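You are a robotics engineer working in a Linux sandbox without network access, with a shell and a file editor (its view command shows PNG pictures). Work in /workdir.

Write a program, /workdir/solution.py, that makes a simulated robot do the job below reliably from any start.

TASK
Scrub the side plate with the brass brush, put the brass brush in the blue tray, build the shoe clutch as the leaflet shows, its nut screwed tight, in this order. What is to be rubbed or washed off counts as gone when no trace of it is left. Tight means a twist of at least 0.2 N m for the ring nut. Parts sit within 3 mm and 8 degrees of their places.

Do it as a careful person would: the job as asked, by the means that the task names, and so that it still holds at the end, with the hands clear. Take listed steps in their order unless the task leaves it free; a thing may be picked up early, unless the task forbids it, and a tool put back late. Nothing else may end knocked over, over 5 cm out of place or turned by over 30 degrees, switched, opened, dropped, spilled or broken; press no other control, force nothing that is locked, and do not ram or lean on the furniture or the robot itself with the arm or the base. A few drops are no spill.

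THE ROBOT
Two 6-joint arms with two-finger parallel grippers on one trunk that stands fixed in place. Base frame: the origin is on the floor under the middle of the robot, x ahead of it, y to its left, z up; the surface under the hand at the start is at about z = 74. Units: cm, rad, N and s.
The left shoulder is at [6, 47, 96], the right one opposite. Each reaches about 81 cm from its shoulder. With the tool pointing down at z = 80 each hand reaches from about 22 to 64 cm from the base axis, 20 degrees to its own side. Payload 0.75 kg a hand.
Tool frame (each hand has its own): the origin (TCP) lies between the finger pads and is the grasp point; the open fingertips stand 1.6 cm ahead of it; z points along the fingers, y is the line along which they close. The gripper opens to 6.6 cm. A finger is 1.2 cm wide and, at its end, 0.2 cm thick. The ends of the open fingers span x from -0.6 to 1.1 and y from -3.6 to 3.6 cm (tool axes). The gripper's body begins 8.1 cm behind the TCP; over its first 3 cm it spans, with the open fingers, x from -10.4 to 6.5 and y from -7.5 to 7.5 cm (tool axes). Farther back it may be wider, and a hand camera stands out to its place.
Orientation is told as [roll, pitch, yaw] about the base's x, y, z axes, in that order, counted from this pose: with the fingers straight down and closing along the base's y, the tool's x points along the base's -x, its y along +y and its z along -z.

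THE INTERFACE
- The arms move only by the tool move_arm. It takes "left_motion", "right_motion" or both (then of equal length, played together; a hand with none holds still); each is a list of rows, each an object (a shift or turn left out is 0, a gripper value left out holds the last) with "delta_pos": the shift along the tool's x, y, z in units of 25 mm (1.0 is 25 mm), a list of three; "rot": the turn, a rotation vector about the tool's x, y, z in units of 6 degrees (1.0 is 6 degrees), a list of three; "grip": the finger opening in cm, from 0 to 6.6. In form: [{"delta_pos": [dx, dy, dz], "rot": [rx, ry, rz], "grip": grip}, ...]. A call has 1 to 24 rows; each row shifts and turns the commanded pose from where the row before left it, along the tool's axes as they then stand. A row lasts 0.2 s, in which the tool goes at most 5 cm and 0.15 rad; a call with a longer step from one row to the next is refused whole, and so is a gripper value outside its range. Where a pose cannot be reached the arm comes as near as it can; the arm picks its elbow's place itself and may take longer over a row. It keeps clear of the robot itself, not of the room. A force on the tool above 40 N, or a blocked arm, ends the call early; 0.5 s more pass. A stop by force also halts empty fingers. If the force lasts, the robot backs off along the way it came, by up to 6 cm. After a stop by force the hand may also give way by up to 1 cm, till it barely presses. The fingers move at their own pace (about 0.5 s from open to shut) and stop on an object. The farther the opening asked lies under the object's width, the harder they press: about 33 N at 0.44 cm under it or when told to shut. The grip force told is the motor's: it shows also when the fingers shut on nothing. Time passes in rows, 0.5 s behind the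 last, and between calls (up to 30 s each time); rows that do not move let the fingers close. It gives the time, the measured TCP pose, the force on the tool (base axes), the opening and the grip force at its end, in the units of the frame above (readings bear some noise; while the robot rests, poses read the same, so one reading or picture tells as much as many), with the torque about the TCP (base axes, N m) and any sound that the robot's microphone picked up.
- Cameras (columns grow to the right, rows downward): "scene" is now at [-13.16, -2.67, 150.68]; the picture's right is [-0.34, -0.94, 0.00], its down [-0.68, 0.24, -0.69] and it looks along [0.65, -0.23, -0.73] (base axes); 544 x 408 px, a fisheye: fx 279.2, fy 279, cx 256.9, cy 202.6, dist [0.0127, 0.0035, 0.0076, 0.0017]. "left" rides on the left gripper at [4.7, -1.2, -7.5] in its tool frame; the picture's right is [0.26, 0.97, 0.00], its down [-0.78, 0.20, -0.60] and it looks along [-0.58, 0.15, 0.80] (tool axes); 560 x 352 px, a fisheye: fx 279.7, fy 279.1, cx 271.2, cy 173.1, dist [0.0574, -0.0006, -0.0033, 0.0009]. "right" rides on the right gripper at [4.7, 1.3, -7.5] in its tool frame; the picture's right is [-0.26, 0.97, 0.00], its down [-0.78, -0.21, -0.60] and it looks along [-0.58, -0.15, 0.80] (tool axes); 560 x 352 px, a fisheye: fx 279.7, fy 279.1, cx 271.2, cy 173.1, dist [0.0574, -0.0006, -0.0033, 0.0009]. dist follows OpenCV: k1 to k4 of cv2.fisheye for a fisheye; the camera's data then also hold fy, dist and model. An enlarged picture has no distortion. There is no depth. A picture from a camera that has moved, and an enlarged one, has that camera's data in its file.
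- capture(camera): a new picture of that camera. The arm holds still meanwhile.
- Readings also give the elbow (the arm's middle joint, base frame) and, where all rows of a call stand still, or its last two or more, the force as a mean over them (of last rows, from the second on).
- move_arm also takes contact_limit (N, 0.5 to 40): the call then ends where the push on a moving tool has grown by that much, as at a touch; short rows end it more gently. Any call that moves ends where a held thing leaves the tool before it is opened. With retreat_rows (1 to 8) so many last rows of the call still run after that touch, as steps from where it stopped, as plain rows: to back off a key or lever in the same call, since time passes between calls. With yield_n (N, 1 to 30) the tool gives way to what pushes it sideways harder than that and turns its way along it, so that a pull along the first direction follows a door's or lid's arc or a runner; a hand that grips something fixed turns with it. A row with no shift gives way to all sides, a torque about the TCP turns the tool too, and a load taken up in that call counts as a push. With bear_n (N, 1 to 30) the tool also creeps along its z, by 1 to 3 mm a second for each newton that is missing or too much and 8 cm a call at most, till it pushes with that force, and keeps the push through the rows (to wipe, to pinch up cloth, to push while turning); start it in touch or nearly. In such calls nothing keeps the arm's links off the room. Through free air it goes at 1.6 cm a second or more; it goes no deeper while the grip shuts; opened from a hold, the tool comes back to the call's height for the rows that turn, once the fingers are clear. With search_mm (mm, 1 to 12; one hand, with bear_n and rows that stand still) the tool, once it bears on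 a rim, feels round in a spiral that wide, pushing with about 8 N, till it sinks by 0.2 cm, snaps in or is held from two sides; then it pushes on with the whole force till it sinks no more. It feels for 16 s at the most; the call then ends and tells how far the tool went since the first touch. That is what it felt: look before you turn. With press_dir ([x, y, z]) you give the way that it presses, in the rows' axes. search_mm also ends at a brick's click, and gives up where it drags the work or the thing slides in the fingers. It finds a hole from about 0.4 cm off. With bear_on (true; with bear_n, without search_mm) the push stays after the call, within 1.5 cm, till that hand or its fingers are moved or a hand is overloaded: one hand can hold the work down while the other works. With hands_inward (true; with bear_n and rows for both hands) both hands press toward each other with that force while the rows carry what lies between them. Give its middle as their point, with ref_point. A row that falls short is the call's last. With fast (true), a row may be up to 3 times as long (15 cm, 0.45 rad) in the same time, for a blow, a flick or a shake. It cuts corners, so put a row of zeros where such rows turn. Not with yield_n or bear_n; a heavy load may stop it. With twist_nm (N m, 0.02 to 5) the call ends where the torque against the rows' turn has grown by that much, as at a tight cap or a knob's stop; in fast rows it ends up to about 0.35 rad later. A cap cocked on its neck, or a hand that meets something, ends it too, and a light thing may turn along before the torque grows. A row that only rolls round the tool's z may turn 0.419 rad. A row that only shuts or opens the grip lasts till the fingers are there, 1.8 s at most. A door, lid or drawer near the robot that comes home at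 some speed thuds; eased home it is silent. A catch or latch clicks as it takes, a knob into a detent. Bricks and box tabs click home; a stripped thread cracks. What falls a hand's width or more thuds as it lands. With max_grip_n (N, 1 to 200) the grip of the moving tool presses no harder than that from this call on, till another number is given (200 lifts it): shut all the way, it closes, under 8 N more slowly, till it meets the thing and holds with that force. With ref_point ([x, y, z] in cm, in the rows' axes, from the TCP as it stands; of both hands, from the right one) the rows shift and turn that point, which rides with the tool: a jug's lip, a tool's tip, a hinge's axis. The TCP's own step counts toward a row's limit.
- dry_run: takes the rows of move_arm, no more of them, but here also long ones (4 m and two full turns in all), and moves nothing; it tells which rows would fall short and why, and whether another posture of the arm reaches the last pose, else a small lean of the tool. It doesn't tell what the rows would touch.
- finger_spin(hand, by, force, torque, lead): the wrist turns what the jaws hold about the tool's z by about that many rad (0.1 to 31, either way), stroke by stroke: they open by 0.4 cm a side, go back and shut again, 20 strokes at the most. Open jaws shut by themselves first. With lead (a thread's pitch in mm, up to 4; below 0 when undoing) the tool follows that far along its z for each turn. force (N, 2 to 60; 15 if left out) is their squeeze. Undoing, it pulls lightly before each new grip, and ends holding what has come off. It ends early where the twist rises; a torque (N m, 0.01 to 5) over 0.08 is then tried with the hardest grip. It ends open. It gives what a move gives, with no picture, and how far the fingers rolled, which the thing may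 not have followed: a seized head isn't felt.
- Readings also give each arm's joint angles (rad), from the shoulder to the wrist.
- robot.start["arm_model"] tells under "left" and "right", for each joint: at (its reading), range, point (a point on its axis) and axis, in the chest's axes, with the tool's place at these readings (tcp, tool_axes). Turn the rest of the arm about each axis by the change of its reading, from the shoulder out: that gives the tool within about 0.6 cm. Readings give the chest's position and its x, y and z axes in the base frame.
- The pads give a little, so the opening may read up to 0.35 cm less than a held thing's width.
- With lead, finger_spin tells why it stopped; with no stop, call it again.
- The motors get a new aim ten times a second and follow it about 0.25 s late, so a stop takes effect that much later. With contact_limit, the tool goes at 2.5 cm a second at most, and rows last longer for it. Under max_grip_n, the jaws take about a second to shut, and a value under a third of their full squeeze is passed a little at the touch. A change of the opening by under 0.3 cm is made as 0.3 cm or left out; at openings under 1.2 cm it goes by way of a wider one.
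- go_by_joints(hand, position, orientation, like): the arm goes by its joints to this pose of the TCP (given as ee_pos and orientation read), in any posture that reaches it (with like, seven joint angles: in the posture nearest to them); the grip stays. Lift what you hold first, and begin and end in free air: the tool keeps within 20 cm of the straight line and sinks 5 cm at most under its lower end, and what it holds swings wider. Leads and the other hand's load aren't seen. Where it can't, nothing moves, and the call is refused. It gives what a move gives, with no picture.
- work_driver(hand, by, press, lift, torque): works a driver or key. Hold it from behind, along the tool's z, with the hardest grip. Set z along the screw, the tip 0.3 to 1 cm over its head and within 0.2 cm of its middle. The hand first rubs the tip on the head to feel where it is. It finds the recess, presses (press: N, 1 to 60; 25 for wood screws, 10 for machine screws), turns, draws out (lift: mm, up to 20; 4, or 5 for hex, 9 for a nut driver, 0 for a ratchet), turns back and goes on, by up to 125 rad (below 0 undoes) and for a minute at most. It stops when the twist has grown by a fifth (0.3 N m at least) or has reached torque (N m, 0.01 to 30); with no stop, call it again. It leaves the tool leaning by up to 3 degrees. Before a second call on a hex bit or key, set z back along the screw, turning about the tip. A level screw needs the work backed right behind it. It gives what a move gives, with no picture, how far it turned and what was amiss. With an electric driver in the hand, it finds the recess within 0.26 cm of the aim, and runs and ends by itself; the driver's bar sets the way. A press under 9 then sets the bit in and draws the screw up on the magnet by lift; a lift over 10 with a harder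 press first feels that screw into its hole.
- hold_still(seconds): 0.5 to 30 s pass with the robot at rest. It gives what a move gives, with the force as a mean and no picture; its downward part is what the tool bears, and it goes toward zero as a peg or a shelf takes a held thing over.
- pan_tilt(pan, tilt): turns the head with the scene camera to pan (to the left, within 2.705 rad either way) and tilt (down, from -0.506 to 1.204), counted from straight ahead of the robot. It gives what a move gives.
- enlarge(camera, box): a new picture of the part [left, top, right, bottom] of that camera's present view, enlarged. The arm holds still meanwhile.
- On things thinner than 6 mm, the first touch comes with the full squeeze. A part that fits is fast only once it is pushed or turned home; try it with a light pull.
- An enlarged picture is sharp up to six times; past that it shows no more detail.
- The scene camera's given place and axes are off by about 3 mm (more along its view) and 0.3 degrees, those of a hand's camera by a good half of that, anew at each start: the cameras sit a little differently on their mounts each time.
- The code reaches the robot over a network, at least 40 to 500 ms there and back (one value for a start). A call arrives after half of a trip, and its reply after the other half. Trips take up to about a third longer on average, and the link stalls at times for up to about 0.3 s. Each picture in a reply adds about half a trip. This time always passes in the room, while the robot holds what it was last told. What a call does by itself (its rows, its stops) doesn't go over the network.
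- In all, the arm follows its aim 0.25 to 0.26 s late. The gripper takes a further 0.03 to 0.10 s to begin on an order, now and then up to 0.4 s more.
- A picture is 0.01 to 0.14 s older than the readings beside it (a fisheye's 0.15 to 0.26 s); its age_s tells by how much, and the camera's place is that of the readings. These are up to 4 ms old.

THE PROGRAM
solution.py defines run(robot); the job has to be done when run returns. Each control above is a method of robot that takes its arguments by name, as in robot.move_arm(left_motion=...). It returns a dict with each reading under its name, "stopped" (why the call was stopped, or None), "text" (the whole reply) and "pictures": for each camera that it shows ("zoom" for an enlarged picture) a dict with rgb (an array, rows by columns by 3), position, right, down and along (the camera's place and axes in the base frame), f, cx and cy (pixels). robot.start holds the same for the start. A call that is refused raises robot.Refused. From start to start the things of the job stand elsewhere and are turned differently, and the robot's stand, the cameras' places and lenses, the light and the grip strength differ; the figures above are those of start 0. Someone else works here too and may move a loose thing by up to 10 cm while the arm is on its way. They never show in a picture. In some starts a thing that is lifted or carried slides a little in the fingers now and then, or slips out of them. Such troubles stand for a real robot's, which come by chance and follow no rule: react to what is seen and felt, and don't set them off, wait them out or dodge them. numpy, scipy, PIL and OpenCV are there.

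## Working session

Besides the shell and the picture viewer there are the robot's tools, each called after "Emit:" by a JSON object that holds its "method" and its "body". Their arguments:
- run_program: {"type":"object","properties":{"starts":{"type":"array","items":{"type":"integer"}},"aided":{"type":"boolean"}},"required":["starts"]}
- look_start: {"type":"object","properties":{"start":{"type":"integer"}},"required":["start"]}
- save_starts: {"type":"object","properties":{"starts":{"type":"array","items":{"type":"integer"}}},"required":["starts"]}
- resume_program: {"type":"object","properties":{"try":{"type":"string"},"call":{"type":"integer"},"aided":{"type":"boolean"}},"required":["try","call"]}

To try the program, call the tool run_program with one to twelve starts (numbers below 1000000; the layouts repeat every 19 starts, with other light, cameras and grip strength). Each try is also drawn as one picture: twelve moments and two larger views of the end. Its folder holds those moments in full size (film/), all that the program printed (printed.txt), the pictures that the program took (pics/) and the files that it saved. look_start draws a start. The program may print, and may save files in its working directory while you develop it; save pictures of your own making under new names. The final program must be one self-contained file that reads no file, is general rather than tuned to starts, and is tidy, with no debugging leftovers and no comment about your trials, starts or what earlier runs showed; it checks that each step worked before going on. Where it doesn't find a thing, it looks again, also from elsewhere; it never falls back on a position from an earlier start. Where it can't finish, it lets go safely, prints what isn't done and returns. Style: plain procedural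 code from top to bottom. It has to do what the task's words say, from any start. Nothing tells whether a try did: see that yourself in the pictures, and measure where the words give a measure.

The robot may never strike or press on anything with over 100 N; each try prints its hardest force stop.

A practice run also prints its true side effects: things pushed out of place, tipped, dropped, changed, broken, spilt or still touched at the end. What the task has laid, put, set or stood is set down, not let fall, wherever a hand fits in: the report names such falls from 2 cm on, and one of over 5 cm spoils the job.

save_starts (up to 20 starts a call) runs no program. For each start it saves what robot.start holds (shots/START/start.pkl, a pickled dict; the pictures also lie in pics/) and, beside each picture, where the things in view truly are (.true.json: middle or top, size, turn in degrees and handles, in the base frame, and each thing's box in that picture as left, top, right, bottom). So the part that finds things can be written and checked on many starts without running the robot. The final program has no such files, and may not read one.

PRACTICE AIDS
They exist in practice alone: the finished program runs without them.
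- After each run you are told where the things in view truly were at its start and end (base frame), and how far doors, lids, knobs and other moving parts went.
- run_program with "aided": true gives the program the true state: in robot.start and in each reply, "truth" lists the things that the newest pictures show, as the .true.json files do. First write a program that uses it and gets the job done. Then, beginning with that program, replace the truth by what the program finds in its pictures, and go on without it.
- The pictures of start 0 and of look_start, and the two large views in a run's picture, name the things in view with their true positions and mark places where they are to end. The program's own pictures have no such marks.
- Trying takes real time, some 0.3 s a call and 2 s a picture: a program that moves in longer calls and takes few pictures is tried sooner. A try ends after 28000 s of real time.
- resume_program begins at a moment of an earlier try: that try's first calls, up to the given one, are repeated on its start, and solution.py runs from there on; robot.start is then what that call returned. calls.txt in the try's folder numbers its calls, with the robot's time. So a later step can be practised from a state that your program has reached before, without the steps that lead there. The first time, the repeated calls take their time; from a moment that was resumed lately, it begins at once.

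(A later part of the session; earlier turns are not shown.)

```bash
cd /workdir; ls; wc -l src/*.py; ls runs | tail -15
```

```text
build.py
dev.py
ed.py
exp1.py
exp2.py
exp3.py
exp4.py
explore1.py
explore2.py
explore3.py
explore4.py
fake.py
g
g_brush.py
g_finger.py
g_holder.py
g_rest.py
geo.py
lib0.py
log_tail.py
mont.py
pics
runs
shots
show.py
solution.py
src
src_bak3
src_bak4
src_bak5
start0
t.py
t_plan.py
t_s2.py
t_s3.py
t_see.py
t_survey.py
v
which.py
  105 src/a_base.py
  164 src/b_shapes.py
  169 src/c_vision.py
  242 src/d_arm.py
  335 src/e_survey.py
  313 src/f_plan.py
  272 src/g_hands.py
  113 src/h_scrub.py
  238 src/i_build.py
   57 src/y_main.py
 2008 total
010_start6
010_start7
010_start8
011_start19
011_start20
011_start22
011_start23
011_start24
011_start25
011_start26
011_start30
011_start33
011_start34
011_start36
011_start37
```

```bash
cd /workdir; cat src/a_base.py src/d_arm.py
```

```text
"""Scrub the side plate, put the brush in its tray and build the shoe clutch.

Parts are found by fitting the edges of their shapes to enlarged pictures. The hand cameras also
tell where the soft arms truly are, so every grasp and every fit is steered by sight.
Lengths are in cm; poses are 4 x 4 matrices in the base frame unless their name says otherwise.
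"""
import contextlib
import itertools

import cv2
import numpy as np
from scipy.spatial.transform import Rotation

TABLE_Z = 74.0
BOARD_Z = TABLE_Z + 1.2
HANDS = ("left", "right")
UP = np.array([0.0, 0.0, 1.0])
TOOL_DOWN = np.diag([-1.0, 1.0, -1.0])
rad = np.radians
norm = np.linalg.norm


class Failed(Exception):
    """A step did not work; the message tells what was seen or felt."""


# ---------------------------------------------------------------- geometry

def turn(vector):
    return cv2.Rodrigues(np.asarray(vector, float))[0]


def turn_vector(matrix):
    return Rotation.from_matrix(matrix[:3, :3]).as_rotvec()


def rot_x(angle):
    return turn([angle, 0, 0])


def rot_y(angle):
    return turn([0, angle, 0])


def rot_z(angle):
    return turn([0, 0, angle])


def frame(position=(0, 0, 0), axes=np.eye(3)):
    pose = np.eye(4)
    pose[:3, :3], pose[:3, 3] = axes, position
    return pose


def inverse(pose):
    return frame(-pose[:3, :3].T @ pose[:3, 3], pose[:3, :3].T)


def apply(pose, points):
    return np.asarray(points, float) @ pose[:3, :3].T + pose[:3, 3]


def shifted(pose, shift):
    return frame(pose[:3, 3] + shift, pose[:3, :3])


def raised_by(poses, height):
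    return frame(height * UP) @ poses


def backed_off(tools, distance):
    return tools @ frame(-distance * UP)


def turned_about(pose, point, vector):
    rotation = turn(vector)
    return frame(point + rotation @ (pose[:3, 3] - point), rotation @ pose[:3, :3])


def yaw_of(pose):
    return np.arctan2(pose[1, 0], pose[0, 0])


def lean_of(pose):
    return np.arccos(np.clip(pose[2, 2], -1, 1))


def wrap(angle, period=2 * np.pi):
    return (angle + period / 2) % period - period / 2


def unit(vector):
    return vector / max(norm(vector), 1e-9)


def polar(radius, degrees, z=0.0):
    return np.array([radius * np.cos(rad(degrees)), radius * np.sin(rad(degrees)), z])


def turn_between(a, b):
    """The shortest rotation vector that takes the unit vector a to b."""
    axis = np.cross(a, b)
    return unit(axis) * np.arctan2(norm(axis), a @ b)


# ---------------------------------------------------------------- the arms
# An arm has three poses: the one sent, the one read, and the true one. Friction keeps each joint's
# reading within a band around what was sent; the hand camera tells how the true pose lies from it.

SHOULDERS = {"left": np.array([6.0, 47.0, 96.0]), "right": np.array([6.0, -47.0, 96.0])}
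UPPER_ARM, FOREARM, WRIST_TO_TCP = 30.594, 30.0, 20.0
JOINT_LOW = np.array([-2.5, -1.0, 0.45, -2.3, 0.25, -3.02])
JOINT_HIGH = np.array([2.5, 1.41, 2.7, 2.3, 2.17, 3.02])
FRICTION_BAND = np.array([5.5, 30, 16, 8, 12, 8]) / 1000
RUN_UP = np.array([8, 14, 10, 18, 14, 18]) / 1000
TRUNK_FRONT = 12.0  # the wrists stay ahead of this
OPEN = 6.6
arms = {}
world = {}  # name -> (shape, pose) of everything on the bench or in a hand
built = {}  # name -> (shape, pose in the holder's frame) of the parts that are fitted


def other(hand):
    return HANDS[hand == "left"]


def hand_with(name):
    return next((hand for hand in HANDS if arms[hand]["holds"] == name), None)


def joints_for(hand, poses):
    """The six joint angles for a pose or a stack of poses; the elbow is straight beyond reach."""
    wrist = poses[..., :3, 3] - WRIST_TO_TCP * poses[..., :3, 2] - SHOULDERS[hand]
    x, y, z = np.moveaxis(wrist, -1, 0)
    waist = np.arctan2(y, x)
    elbow = np.arccos(np.clip((x * x + y * y + z * z - UPPER_ARM ** 2 - FOREARM ** 2) / (2 * UPPER_ARM * FOREARM), -1, 1))
    shoulder = np.arctan2(np.hypot(x, y), z) - np.arctan2(FOREARM * np.sin(elbow), UPPER_ARM + FOREARM * np.cos(elbow))
    slope = shoulder + elbow
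    along = np.stack([np.sin(slope) * np.cos(waist), np.sin(slope) * np.sin(waist), np.cos(slope)], -1)
    side = np.stack([-np.sin(waist), np.cos(waist), 0 * waist], -1)
    m = np.stack([np.cross(side, along), side, along], -2) @ poses[..., :3, :3]
    return np.stack([waist, shoulder, elbow, np.arctan2(m[..., 1, 2], m[..., 0, 2]),
                     np.arccos(np.clip(m[..., 2, 2], -1, 1)), np.arctan2(m[..., 2, 1], -m[..., 2, 0])], -1)


def pose_for(hand, joints):
    waist, shoulder, elbow, roll, pitch, spin = joints
    upper = rot_z(waist) @ rot_y(shoulder)
    lower = upper @ rot_y(elbow)
    axes = lower @ rot_z(roll) @ rot_y(pitch) @ rot_z(spin)
    return frame(SHOULDERS[hand] + UPPER_ARM * upper[:, 2] + FOREARM * lower[:, 2] + WRIST_TO_TCP * axes[:, 2], axes)


def as_read(hand, poses):
    """What the arm reads when its tool truly is at these poses."""
    read = np.array(poses)
    read[..., :3, :3] = arms[hand]["twist"].T @ read[..., :3, :3]
    read[..., :3, 3] -= arms[hand]["offset"]
    return read


def as_true(hand, read):
    return frame(read[:3, 3] + arms[hand]["offset"], arms[hand]["twist"] @ read[:3, :3])


def tool_pose(hand):
    return as_true(hand, arms[hand]["read"])


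def hand_as_thing(hand):
    return hand_shape(arms[hand]["width"]), tool_pose(hand)


def carry_along(hand):
    name = arms[hand]["holds"]
    if name:
        world[name] = (world[name][0], tool_pose(hand) @ arms[hand]["in_hand"])


def correct_hand(hand, true_pose):
    read = arms[hand]["read"]
    twist = Rotation.from_matrix(true_pose[:3, :3] @ read[:3, :3].T).as_matrix()
    arms[hand].update(offset=true_pose[:3, 3] - read[:3, 3], twist=twist)
    carry_along(hand)


def joint_room(hand, poses, bend=0.0):
    """How far (rad) the tightest joint is from its limit at these true poses; below zero beyond it.

    bend is how much more than its least the elbow is to stay bent."""
    joints = joints_for(hand, as_read(hand, poses))
    room = np.minimum(joints - JOINT_LOW - [0, 0, bend, 0, 0, 0], JOINT_HIGH - joints) * [1, 2.5, 0.5, 1, 1, 1]
    return np.minimum(room.min(-1), (backed_off(poses, WRIST_TO_TCP)[..., 0, 3] - TRUNK_FRONT) / 16)


def take_readings(reply):
    for hand, arm in arms.items():
        axes = Rotation.from_euler("xyz", reply[hand + "_orientation"]).as_matrix() @ TOOL_DOWN
        arm.update(read=frame(reply[hand + "_ee_pos"], axes), width=reply[hand + "_grip_width"])
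    return reply


def wake_arms(robot):
    for hand in HANDS:
        arms[hand] = dict(twist=np.eye(3), offset=np.zeros(3), holds=None, tried=[], stop="", calibration=0.5,
                          band=FRICTION_BAND, way=np.ones(6), lag=-FRICTION_BAND / 3)
    take_readings(robot.start)
    for hand, arm in arms.items():
        picture = robot.start["pictures"].get(hand) or robot.capture(camera=hand)["pictures"][hand]
        arm.update(sent=arm["read"], lens=picture, mount=inverse(arm["read"]) @ camera_pose(picture))
        calibrate_camera(hand, picture)


def calibrate_camera(hand, picture):
    """Place a hand's camera on its mount by the fingers that it shows."""
    arm = arms[hand]
    pose, quality = refine(picture, finger_shape(arm["width"]), arm["read"], (), (8, 6, 5, 4, 3, 2, 2), (0.3, 0.0003))
    if quality > arm["calibration"]:
        arm.update(mount=inverse(pose) @ camera_pose(picture), calibration=quality)


def between(start, end, share):
    step = turn_vector(inverse(start) @ end)
    return frame(start[:3, 3] + share * (end[:3, 3] - start[:3, 3]), start[:3, :3] @ turn(share * step))


def rows_between(start, end, stride=4.5, swing=0.14):
    step = inverse(start) @ end
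    return int(max(1, np.ceil(norm(step[:3, 3]) / stride), np.ceil(norm(turn_vector(step)) / swing)))


def send(robot, hand, waypoints, **options):
    """Play waypoints (pose, opening or None) as rows. Gives whether all of them were played."""
    arm, rows = arms[hand], []
    last, pace = arm["sent"], 0.35 if arm["holds"] == "drum" else 1.0
    for pose, opening in waypoints:
        count, start = rows_between(last, pose, 4.9 * pace, 0.148 * pace), last
        for k in range(1, count + 1):
            here = between(start, pose, k / count)
            step, last = inverse(last) @ here, here
            row = dict(delta_pos=(step[:3, 3] / 2.5).tolist(), rot=(turn_vector(step) / rad(6)).tolist())
            rows.append((row if opening is None else dict(row, grip=float(np.clip(opening, 0, OPEN))), here))
    for part in np.array_split(np.arange(len(rows)), -(-len(rows) // 24)):
        reply = take_readings(robot.move_arm(**{hand + "_motion": [rows[k][0] for k in part]}, **options))
        carry_along(hand)
        arm["stop"] = reply["stopped"] or ("out of reach" if "out of reach" in reply["text"] else "")
        if arm["stop"]:
            arm["sent"] = arm["read"]
            return False
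        arm["sent"] = rows[part[-1]][1]
    return True


def follow(robot, hand, path, opening=None, **options):
    """Lead the tool through true poses, sending each joint ahead by its friction. Gives whether it got there."""
    arm, waypoints = arms[hand], []
    last = joints_for(hand, arm["read"])
    lag = last - joints_for(hand, arm["sent"])
    for joints in joints_for(hand, as_read(hand, np.array(path))):
        moves = np.abs(joints - last) > 0.0004
        way = np.where(moves, np.sign(joints - last), arm["way"])
        arm.update(lag=arm["lag"] - (way != arm["way"]) * way * arm["band"], way=way)
        new_lag = np.where(moves, arm["lag"], lag)
        if not waypoints and np.abs(new_lag - lag).max() > 0.008:
            waypoints.append((pose_for(hand, last - new_lag), opening))
        lag, last = new_lag, np.where(moves, joints, last)
        waypoints.append((pose_for(hand, last - lag), opening))
    return send(robot, hand, waypoints, **options)


def has_lost_load(hand):
    return bool(arms[hand]["holds"]) and arms[hand]["width"] < 0.6


def check_load(hand):
    if has_lost_load(hand):
        raise Failed(f"the {arms[hand]['holds']} has slipped out of the {hand} hand")


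def move(robot, hand, path, opening=None):
    """Follow a path through free air, and learn the friction from where the joints come to rest."""
    arm = arms[hand]
    way, lag, start = arm["way"], arm["lag"], joints_for(hand, arm["read"])
    got_there = follow(robot, hand, path, opening)
    check_load(hand)
    if not got_there:
        raise Failed(f"the {hand} arm did not get through: {arm['stop']}")
    end = joints_for(hand, arm["read"])
    arm["lag"] = end - joints_for(hand, arm["sent"])
    turned_back = (way != arm["way"]) & (np.abs(end - start) > 0.001) & (np.abs(end - start).max() < 0.15)
    seen = np.clip(np.abs(arm["lag"] - lag), 0.6 * FRICTION_BAND, 1.5 * FRICTION_BAND)
    arm["band"] = np.where(turned_back, 0.6 * arm["band"] + 0.4 * seen, arm["band"])


def settle(robot, hand, tool, onward=-UP):
    """Come to a pose with each joint turning the way it will go on, so that friction and play repeat."""
    here, further = joints_for(hand, as_read(hand, np.array([tool, shifted(tool, onward)])))
    way = np.where(np.abs(further - here) > 0.003, np.sign(further - here), arms[hand]["way"])
    start = as_true(hand, pose_for(hand, here - way * RUN_UP - 0.3 * (further - here)))
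    move(robot, hand, straight(tool_pose(hand), start) + [between(start, tool, share) for share in (0, 0.5, 0.85, 1)])


def set_grip(robot, hand, opening):
    send(robot, hand, [(arms[hand]["sent"], opening)])


def straight(start, end, stride=1.5):
    """Poses along a straight line, slowing toward its end."""
    count = rows_between(start, end, stride, 0.08)
    return [between(start, end, 1 - (1 - k / count) ** 1.3) for k in range(1, count + 1)]


def by_joints(hand, start, end):
    """Poses along the even turning of all joints, easing out at the end."""
    first, last = joints_for(hand, as_read(hand, np.array([start, end])))
    shares = np.linspace(0, 1, 40)
    poses = [pose_for(hand, first + share * (last - first)) for share in shares]
    steps = [inverse(a) @ b for a, b in zip(poses, poses[1:])]
    rows = np.r_[0, np.cumsum([max(norm(s[:3, 3]) / 4.2, norm(turn_vector(s)) / 0.135, 1e-4) for s in steps])]
    marks = np.linspace(0, rows[-1], int(rows[-1]) + 2)
    marks = np.r_[marks[1:-1], 0.25 * marks[-2] + 0.75 * marks[-1], marks[-1]]
    return [as_true(hand, pose_for(hand, first + share * (last - first))) for share in np.interp(marks, rows, shares)]


def zoom(robot, camera, lens, point, radius):
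    """An enlarged picture of what lies within radius of a point; lens is the camera's whole view."""
    height, width = lens["rgb"].shape[:2]
    half = np.clip(radius * lens["f"] / norm(point - lens["position"]), 45, height / 2)
    u, v = np.clip(project(lens, point), half, [width - half, height - half])
    box = [int(u - half), int(v - half), int(u + half), int(v + half)]
    return seen_from(robot.enlarge(camera=camera, box=box)["pictures"]["zoom"], camera_pose(lens))


def tool_axes(heading, pitch, flipped=False):
    """Fingers down, then swung out along heading by pitch; the camera faces back unless flipped."""
    return rot_z(heading) @ rot_y(-pitch) @ TOOL_DOWN @ rot_z(np.pi * flipped)


def bearing(hand, point):
    return np.arctan2(point[1] - SHOULDERS[hand][1], point[0] - SHOULDERS[hand][0])


def park_pose(hand):
    point = np.array([28.0, 44.0 if hand == "left" else -44.0, 98.0])
    return frame(point, tool_axes(bearing(hand, point), 0))
```

```bash
cd /workdir; cat src/b_shapes.py src/c_vision.py
```

```text
# ---------------------------------------------------------------- the shapes of the things
# An edge is a table of points with their tangents. A solid is an upright ring sector
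# (x, y, inner radius, outer radius, first angle, last angle, bottom, top) or a box (low, high).

def arc(centre, radius, first=0, last=360, step=0.2):
    count = max(10, int(radius * rad(last - first) / step))
    a = rad(first + (last - first) * (np.arange(count) + 0.5) / count)
    ring = np.c_[np.cos(a), np.sin(a), 0 * a]
    return np.c_[np.asarray(centre) + radius * ring, np.cross(UP, ring)]


def line(start, end, step=0.2):
    start, end = np.asarray(start, float), np.asarray(end, float)
    count = max(2, int(norm(end - start) / step))
    along = (np.arange(count)[:, None] + 0.5) / count
    return np.c_[start + along * (end - start), np.tile(unit(end - start), (count, 1))]


def rectangle(x0, x1, y0, y1, z, step=0.4):
    corners = [(x0, y0, z), (x1, y0, z), (x1, y1, z), (x0, y1, z)]
    return np.vstack([line(corners[i - 1], corners[i], step) for i in range(4)])


def rod(centre, radius, bottom, top):
    return (centre[0], centre[1], 0.0, radius, -180, 180, bottom, top)


def shape(name, edges, middle, radius, rings=(), boxes=(), rods=(), period=None):
    """rods are solids whose outlines count as edges; period is the turn that looks the same."""
    rings, skin = list(rings) + list(rods), [np.zeros((0, 6))]
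    for x, y, inner, outer, first, last, bottom, top in rings:
        skin += [arc((x, y, z), r, first, last, 0.8) for r in (inner, outer) if r
                 for z in np.linspace(bottom, top, 2 + (top - bottom > 1))]
    skin = [np.vstack(skin)[:, :3]] + [list(itertools.product(*zip(*box))) for box in boxes]
    return dict(name=name, edges=np.vstack(edges), middle=np.array(middle, float), radius=radius, rings=rings,
                boxes=list(boxes), rods=list(rods), period=period, skin=np.vstack(skin))


PIN_CIRCLE, PIN_TOP, DISC_TOP, SHAFT_TOP = 3.5, 5.6, 3.3, 9.8
SHOE_HEIGHT, NUT_HEIGHT, DRUM_HEIGHT = 1.5, 1.2, 4.8
O = np.zeros(3)


def holder_shape():
    edges = [rectangle(-6.94, 6.94, -6.94, 6.94, 1.34, 0.7), arc(DISC_TOP * UP, 4.89, step=0.3),
             arc(3.0 * UP, 4.89, step=0.6), arc(3.4 * UP, 1.29), arc(8.04 * UP, 0.84),
             arc(SHAFT_TOP * UP, 0.5)]
    rods = [rod(O, 0.843, 3.4, 8.0), rod(O, 0.585, 8.2, 9.7)]
    for place in (0, 120, 240):
        for angle, radius, top, tip, bevel in ((0, 0.393, PIN_TOP, 0.267, 0.2), (72, 0.288, 4.6, 0.192, 0.15)):
            foot = polar(PIN_CIRCLE, place + angle)
            edges += [arc(foot + top * UP, tip), arc(foot + DISC_TOP * UP, radius)]
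            rods.append(rod(foot, radius, DISC_TOP, top - bevel))
    return shape("holder", edges, (0, 0, 4), 8.0, [rod(O, 4.89, 3.0, DISC_TOP), rod(O, 1.8, 1.4, 3.0)],
                 [((-6.94, -6.94, -1), (6.94, 6.94, 1.34))], rods)


def shoe_shape():
    top, inner, outer = SHOE_HEIGHT, 2.443, 4.602
    edges = [arc(1.4 * UP, 4.895, 8, 88), arc(0.1 * UP, 4.895, 8, 88, 0.4), arc(O, outer, -15, 8, 0.4)]
    for z in (0, top):
        edges += [arc(z * UP, inner, -15, 90, 0.15), arc(polar(PIN_CIRCLE, 0, z), 0.424, step=0.13),
                  arc(polar(PIN_CIRCLE, 72, z), 0.345, step=0.13)]
        edges += [line(polar(inner, a, z), polar(outer, a, z), 0.15) for a in (-15.08, 90)]
    edges += [arc(top * UP, outer, -15, 90)]
    edges += [line(polar(r, a), polar(r, a, top), 0.15) for r in (inner, outer) for a in (-15.08, 90)]
    return shape("shoe", edges, polar(3.3, 38, top / 2), 3.8,
                 [(0, 0, inner, outer, -15.08, 90, 0, top), (0, 0, 4.5, 4.895, 8, 88, 0.1, 1.4)])


def plate_shape():
    edges = [arc(0.2 * UP, 4.8, step=0.25), arc(O, 4.8, step=0.5), arc(0.2 * UP, 1.87, step=0.15), arc(O, 1.87, step=0.3)]
    edges += [arc(polar(PIN_CIRCLE, a, 0.2), 0.43, step=0.1) for a in (0, 120, 240)]
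    rings = [(0, 0, inner, outer, -180, 180, 0, 0.2) for inner, outer in ((1.87, 3.8), (3.2, 4.8))]
    return shape("plate", edges, (0, 0, 0.1), 5.0, rings, period=rad(120))


def drum_shape():
    edges = [arc(2.69 * UP, 5.4, step=0.3), arc(O, 5.4, step=0.3), arc(DRUM_HEIGHT * UP, 0.864, step=0.1)]
    return shape("drum", edges, (0, 0, 2.8), 6.0, rods=[rod(O, 5.4, 0, 2.69), rod(O, 2.0, 2.69, DRUM_HEIGHT)], period=0)


def nut_shape():
    edges = [arc(z * UP, r, step=0.1) for z in (0, NUT_HEIGHT) for r in (1.405, 0.631)]
    return shape("nut", edges, (0, 0, NUT_HEIGHT / 2), 1.9, rods=[rod(O, 1.405, 0, NUT_HEIGHT)], period=0)


def brush_shape():
    outline = [(-8.5, 0.31), (-7, 0.68), (-4, 0.8), (-0.5, 0.6), (1.5, 0.49), (4.2, 0.62), (8.5, 0.66)]
    edges, boxes = [], [((-7.35, -0.73, 2.0), (-0.6, 0.73, 3.13)), ((4.6, -0.5, 0), (8.1, 0.5, 1.33))]
    for (x0, w0), (x1, w1) in zip(outline, outline[1:]):
        boxes.append(((x0, -min(w0, w1), 1.33), (x1, min(w0, w1), 2.03)))
        for side, z in itertools.product((-1, 1), (1.33,) if -8 < x0 < -1 else (1.33, 2.03)):
            edges.append(line((x0, side * w0, z), (x1, side * w1, z), 0.2))
    for x, width, bottom, top in ((-8.5, 0.31, 1.33, 2.03), (8.5, 0.66, 1.33, 2.03), (-7.42, 0.72, 2.2, 2.95), (-0.56, 0.72, 2.2, 2.95)):
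        edges += [line((x, side * width, bottom), (x, side * width, top), 0.12) for side in (-1, 1)]
        edges += [line((x, -width, z), (x, width, z), 0.12) for z in ((bottom, top) if top < 2.5 else (3.13,))]
    edges += [line((-7.1, y, 3.13), (-0.9, y, 3.13), 0.3) for y in (-0.73, 0.73)]
    return shape("brush", edges, (0, 0, 1.9), 9.0, boxes=boxes)


def tray_shape():
    edges = [rectangle(-10.2, 10.2, -3.35, 3.35, z) for z in (0.1, 1.75)] + [rectangle(-9.95, 9.95, -3.1, 3.1, 0.45)]
    boxes = [((-10.2, -3.35, 0), (10.2, 3.35, 0.4))]
    boxes += [((x, -3.35, 0), (x + 0.25, 3.35, 1.75)) for x in (-10.2, 9.95)]
    boxes += [((-10.2, y, 0), (10.2, y + 0.25, 1.75)) for y in (-3.35, 3.1)]
    return shape("tray", edges, (0, 0, 0.9), 11.0, boxes=boxes, period=np.pi)


def board_shape():
    """The board with its brush rest and the plate's posts, on the table."""
    posts = [rod(PLATE_STAND + polar(PIN_CIRCLE, a), 0.7, -1, PLATE_STAND[2]) for a in (-90, 30, 150)]
    boxes = [((-16, -26, -9), (16, 26, 0)), ((-22.5, -70, -9), (60, 70, -1.2)), ((-12.2, 2.5, 0), (-8.8, 4.5, 1.33))]
    return shape("board", [rectangle(-16, 16, -26, 26, 0, 1.0)], O, 99.0, posts, boxes)


def surroundings_shape():
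    """Where the leaflet stands behind the board and the basket to its left."""
    return shape("surroundings", [line(O, UP)], O, 99.0, boxes=[((19.5, -70, -2), (60, 70, 27)), ((3, 27.5, -2), (60, 70, 12))])


def finger_shape(opening):
    """The outlines of the finger ends as the hand camera sees them, in the tool's frame."""
    edges = []
    for side in (-1, 1):
        ends = [(-0.205, 0.02, 1.66), (0.757, 0.02, 1.66), (-1.5, 0.37, -2), (0.757, 0.29, 1.66), (1.51, 1.82, -2)]
        a, b, c, d, e = (np.array(ends) + [0, opening / 2, 0]) * [1, side, 1]
        edges += [line(a, b, 0.06)[1:-1], line(a, c, 0.15)[1:], line(d, e, 0.15)[1:]]
    return shape("fingers", edges, UP, 5.0)


def hand_shape(opening):
    """A gripper as an obstacle, in its tool's frame."""
    half = opening / 2
    spans = [(-0.7, 1.1, half + 0.9, 0, 1.66), (-1.8, 1.7, half + 2.1, -3, 0), (-3, 2.5, half + 2.9, -6.3, -3),
             (-3.2, 3, 6.3, -8.1, -6.3), (-3, 3, 7.5, -11, -8.1), (-10.4, 6.5, 2.6, -13, -6.9), (-3.5, 3.5, 4, -22, -11)]
    return shape("hand", [line(O, UP)], -8 * UP, 16.0, boxes=[((x0, -y, z0), (x1, y, z1)) for x0, x1, y, z0, z1 in spans])


HOLES = {"shoe": [polar(PIN_CIRCLE, 0), polar(PIN_CIRCLE, 72)], "plate": [polar(PIN_CIRCLE, a) for a in (0, 120, 240)],
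         "drum": [O], "nut": [O]}
PLATE_STAND = np.array([-9.8, 14.6, 1.4])
HOLDER, SHOE, PLATE, DRUM, NUT = holder_shape(), shoe_shape(), plate_shape(), drum_shape(), nut_shape()
BRUSH, TRAY, BOARD, SURROUNDINGS = brush_shape(), tray_shape(), board_shape(), surroundings_shape()


def clearance(thing, points):
    """The distance of points (in the thing's own frame) from its surface; below zero inside."""
    x, y, z = points[..., 0], points[..., 1], points[..., 2]
    nearest = np.full(x.shape, np.inf)
    for cx, cy, inner, outer, first, last, bottom, top in thing["rings"]:
        r = np.hypot(x - cx, y - cy)
        gap = np.maximum(r - outer, np.maximum(bottom - z, z - top))
        if inner:
            gap = np.maximum(gap, inner - r)
        if last - first < 360:
            beyond = np.abs(wrap(np.arctan2(y - cy, x - cx) - rad(first + last) / 2)) - rad(last - first) / 2
            gap = np.maximum(gap, r * np.sin(np.minimum(beyond, np.pi / 2)))
        nearest = np.minimum(nearest, gap)
    for low, high in thing["boxes"]:
        nearest = np.minimum(nearest, np.maximum(low - points, points - high).max(-1))
    return nearest


# ---------------------------------------------------------------- fitting shapes to pictures

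def camera_pose(picture):
    axes = np.c_[picture["right"], picture["down"], picture["along"]]
    return frame(picture["position"], Rotation.from_matrix(axes).as_matrix())


def seen_from(picture, pose):
    """The same picture with its camera put at another pose."""
    return dict(picture, position=pose[:3, 3], right=pose[:3, 0], down=pose[:3, 1], along=pose[:3, 2])


def project(picture, points):
    d = np.asarray(points, float) - picture["position"]
    x, y, z = d @ picture["right"], d @ picture["down"], d @ picture["along"]
    if picture.get("model") == "fisheye":
        r = np.maximum(np.hypot(x, y), 1e-9)
        t = np.arctan2(r, z)
        scale = t * np.polyval(np.r_[picture["dist"][::-1], 1], t * t) / r
    else:
        scale = 1 / np.maximum(z, 0.5)
    return np.stack([picture["cx"] + picture["f"] * x * scale,
                     picture["cy"] + picture.get("fy", picture["f"]) * y * scale], -1)


def on_plane(picture, pixels, z):
    """The points at height z that pixels of an enlarged picture show."""
    across = (np.asarray(pixels) - [picture["cx"], picture["cy"]]) / picture["f"]
    rays = across @ np.array([picture["right"], picture["down"]]) + picture["along"]
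    return picture["position"] + rays * (z - picture["position"][2]) / rays[..., 2:]


def sample(image, pixels):
    pixels = pixels.astype(np.float32)
    return cv2.remap(image, pixels[..., 0], pixels[..., 1], cv2.INTER_LINEAR, borderMode=cv2.BORDER_REPLICATE)


def smooth(picture, sigma=1.0):
    key = ("smooth", sigma)
    if key not in picture:
        picture[key] = cv2.GaussianBlur(16 * np.sqrt(picture["rgb"].astype(np.float32) + 4), (0, 0), sigma)
    return picture[key]


def edge_maps(picture, blur):
    """For eight directions, how clearly an edge runs near each pixel (0 to 1)."""
    key = ("edges", blur)
    if key not in picture:
        image = smooth(picture, 1.2)
        gx, gy = cv2.Sobel(image, -1, 1, 0) / 8, cv2.Sobel(image, -1, 0, 1) / 8
        xx, xy, yy = (gx * gx).sum(2), (gx * gy).sum(2), (gy * gy).sum(2)
        maps = []
        for a in np.arange(8, dtype=np.float32) * np.float32(np.pi / 8):
            c, s = np.cos(a), np.sin(a)
            across = np.maximum(c * c * xx + 2 * c * s * xy + s * s * yy, 0)
            g = np.maximum(np.sqrt(across) - 1.5 * np.sqrt(np.maximum(xx + yy - across, 0)) - 0.4, 0)
            maps.append(cv2.GaussianBlur(g / (g + 2.5), (0, 0), blur))
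        picture[key] = np.array(maps)
    return picture[key]


RAY_STEPS = np.r_[0.06, 0.11, 0.18, np.arange(0.28, 2, 0.15), np.arange(2.1, 11, 0.3)]


def in_sight(picture, points, things):
    """Which points the camera sees, past the things (shape, pose) and the picture's own mask."""
    pixels = project(picture, points)
    height, width = picture["rgb"].shape[:2]
    seen = (pixels > 3).all(1) & (pixels < [width - 4, height - 4]).all(1)
    if "mask" in picture:
        seen[seen] = picture["mask"][pixels[seen, 1].astype(int), pixels[seen, 0].astype(int)] == 0
    for thing, pose in things:
        own, eye = apply(inverse(pose), points[seen]), apply(inverse(pose), picture["position"])
        rays = (eye - own) / norm(eye - own, axis=1)[:, None]
        path = (own[:, None] + RAY_STEPS[:, None] * rays[:, None]).astype(np.float32)
        seen[seen] = clearance(thing, path).min(1) > -0.015
    return seen


def visible_edges(picture, thing, pose, others=()):
    eye = apply(inverse(pose), picture["position"])
    edges = [thing["edges"]]
    for x, y, _, radius, _, _, bottom, top in thing["rods"]:
        facing = np.degrees(np.arctan2(eye[1] - y, eye[0] - x))
        spread = np.degrees(np.arccos(min(1, radius / np.hypot(eye[0] - x, eye[1] - y))))
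        for foot in (polar(radius, facing + side * spread) + [x, y, 0] for side in (-1, 1)):
            edges.append(line(foot + bottom * UP, foot + top * UP))
    edges = np.vstack(edges)
    return edges[in_sight(picture, apply(pose, edges[:, :3]), [(thing, pose), *others])]


def edge_pixels(picture, edges, pose):
    """Where edge points fall in the picture, and the directions across them."""
    pixels = project(picture, apply(pose, edges[:, :3]))
    along = project(picture, apply(pose, edges[:, :3] + 0.01 * edges[:, 3:])) - pixels
    return pixels, along[:, ::-1] * [-1, 1] / np.maximum(norm(along, axis=1), 1e-9)[:, None]


def best_shift(picture, thing, pose, edges, reach, stride):
    """Slide a pose across the view by up to reach pixels to where its edges match best."""
    maps = edge_maps(picture, max(1.0, 0.8 * stride))
    pixels, across = edge_pixels(picture, edges, pose)
    bins = np.round(np.arctan2(across[:, 1], across[:, 0]) * 8 / np.pi).astype(int) % 8
    steps = np.arange(-(reach // stride), reach // stride + 1).astype(int) * stride
    u = np.clip(np.round(pixels[:, :1]).astype(int) + steps, 0, maps.shape[2] - 1)
    v = np.clip(np.round(pixels[:, 1:]).astype(int) + steps, 0, maps.shape[1] - 1)
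    votes = maps[bins[:, None, None], v[:, :, None], u[:, None, :]].mean(0)
    row, column = np.unravel_index(votes.argmax(), votes.shape)
    depth = (apply(pose, thing["middle"]) - picture["position"]) @ picture["along"]
    shift = (steps[column] * picture["right"] + steps[row] * picture["down"]) * depth / picture["f"]
    return votes.max(), shifted(pose, shift)


def nearest_edges(picture, pixels, across, reach):
    """For each point, how far across its edge the picture's edge lies, and how clear that is."""
    offsets = np.arange(-reach - 1, reach + 1.01, 0.5)
    path = pixels[:, None] + offsets[:, None] * across[:, None]
    along = across[:, None, ::-1] * [-1, 1]
    profile = sum(sample(smooth(picture), path + k * along) for k in (-2, 0, 2)) / 3
    slope = norm(profile[:, 2:] - profile[:, :-2], axis=2)
    before, here, after, offsets = slope[:, :-2], slope[:, 1:-1], slope[:, 2:], offsets[2:-2]
    merit = here / (here + 5) * ((here >= after) & (here > before)) * np.exp(-(offsets / reach) ** 2)
    at = (np.arange(len(pixels)), merit.argmax(1))
    bend = np.minimum(before[at] - 2 * here[at] + after[at], -1e-6)
    offset = offsets[at[1]] + 0.25 * np.clip((before[at] - after[at]) / bend, -1, 1)
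    return offset, here[at] ** 2 / (here[at] ** 2 + 9) * (merit[at] > 0)


def refine(picture, thing, pose, others=(), reaches=(8, 6, 4, 3, 2, 2), slack=(1.0, 0.1), edges=None):
    """Pull a pose onto the picture's edges; slack is how far (cm, rad) it is expected to be off.

    Gives the pose and the share of the visible edge points that lie on an edge of the picture."""
    prior, stiffness = pose, np.repeat(1 / np.array(slack, float), 6 // len(slack)) ** 2
    for step, reach in enumerate(reaches):
        if edges is None or step == len(reaches) // 2:
            edges = visible_edges(picture, thing, pose, others)
        if len(edges) < 20:
            return prior, 0.0
        pixels, across = edge_pixels(picture, edges, pose)
        offset, clear = nearest_edges(picture, pixels, across, reach)
        points, middle = apply(pose, edges[:, :3]), apply(pose, thing["middle"])
        pull = np.stack([((project(picture, points + 0.001 * axis) - pixels) * across).sum(1) / 0.001
                         for axis in np.eye(3)], 1)
        jacobian = np.c_[pull, np.cross(points - middle, pull)]
        drift = np.r_[middle - apply(prior, thing["middle"]), turn_vector(pose @ inverse(prior))]
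        change = np.zeros(6)
        for width in reach * np.array([0.7, 0.4, 0.3, 0.25, 0.25]):
            weight = 0.3 * clear / (1 + ((offset - jacobian @ change) / width) ** 2) ** 2
            change = np.linalg.solve(jacobian.T @ (weight[:, None] * jacobian) + np.diag(stiffness),
                                     jacobian.T @ (weight * offset) - stiffness * drift)
        pose = shifted(turned_about(pose, middle, change[3:]), change[:3])
    return pose, float(np.mean(clear * np.exp(-((offset - jacobian @ change) / 1.2) ** 2)))


def fit(picture, thing, guesses, reach, others=(), slack=(1.0, 0.1), keep=3):
    """The best fit of a shape near any of the guessed poses, up to reach cm across the view."""
    scale = picture["f"] / norm(apply(guesses[0], thing["middle"]) - picture["position"])
    stride = int(np.clip(reach * scale / 12, 2, 5))
    rough = []
    for guess in guesses:
        edges = visible_edges(picture, dict(thing, edges=thing["edges"][::2]), guess, others)
        if len(edges) >= 20:
            rough.append(best_shift(picture, thing, guess, edges, reach * scale, stride))
    rough.sort(key=lambda found: -found[0])
    fine = [refine(picture, thing, pose, others, (3 * stride, 2 * stride, 6, 4, 3, 2, 2), slack)
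            for _, pose in rough[:keep]]
    return max(fine, key=lambda found: found[1], default=(guesses[0], 0.0))
```

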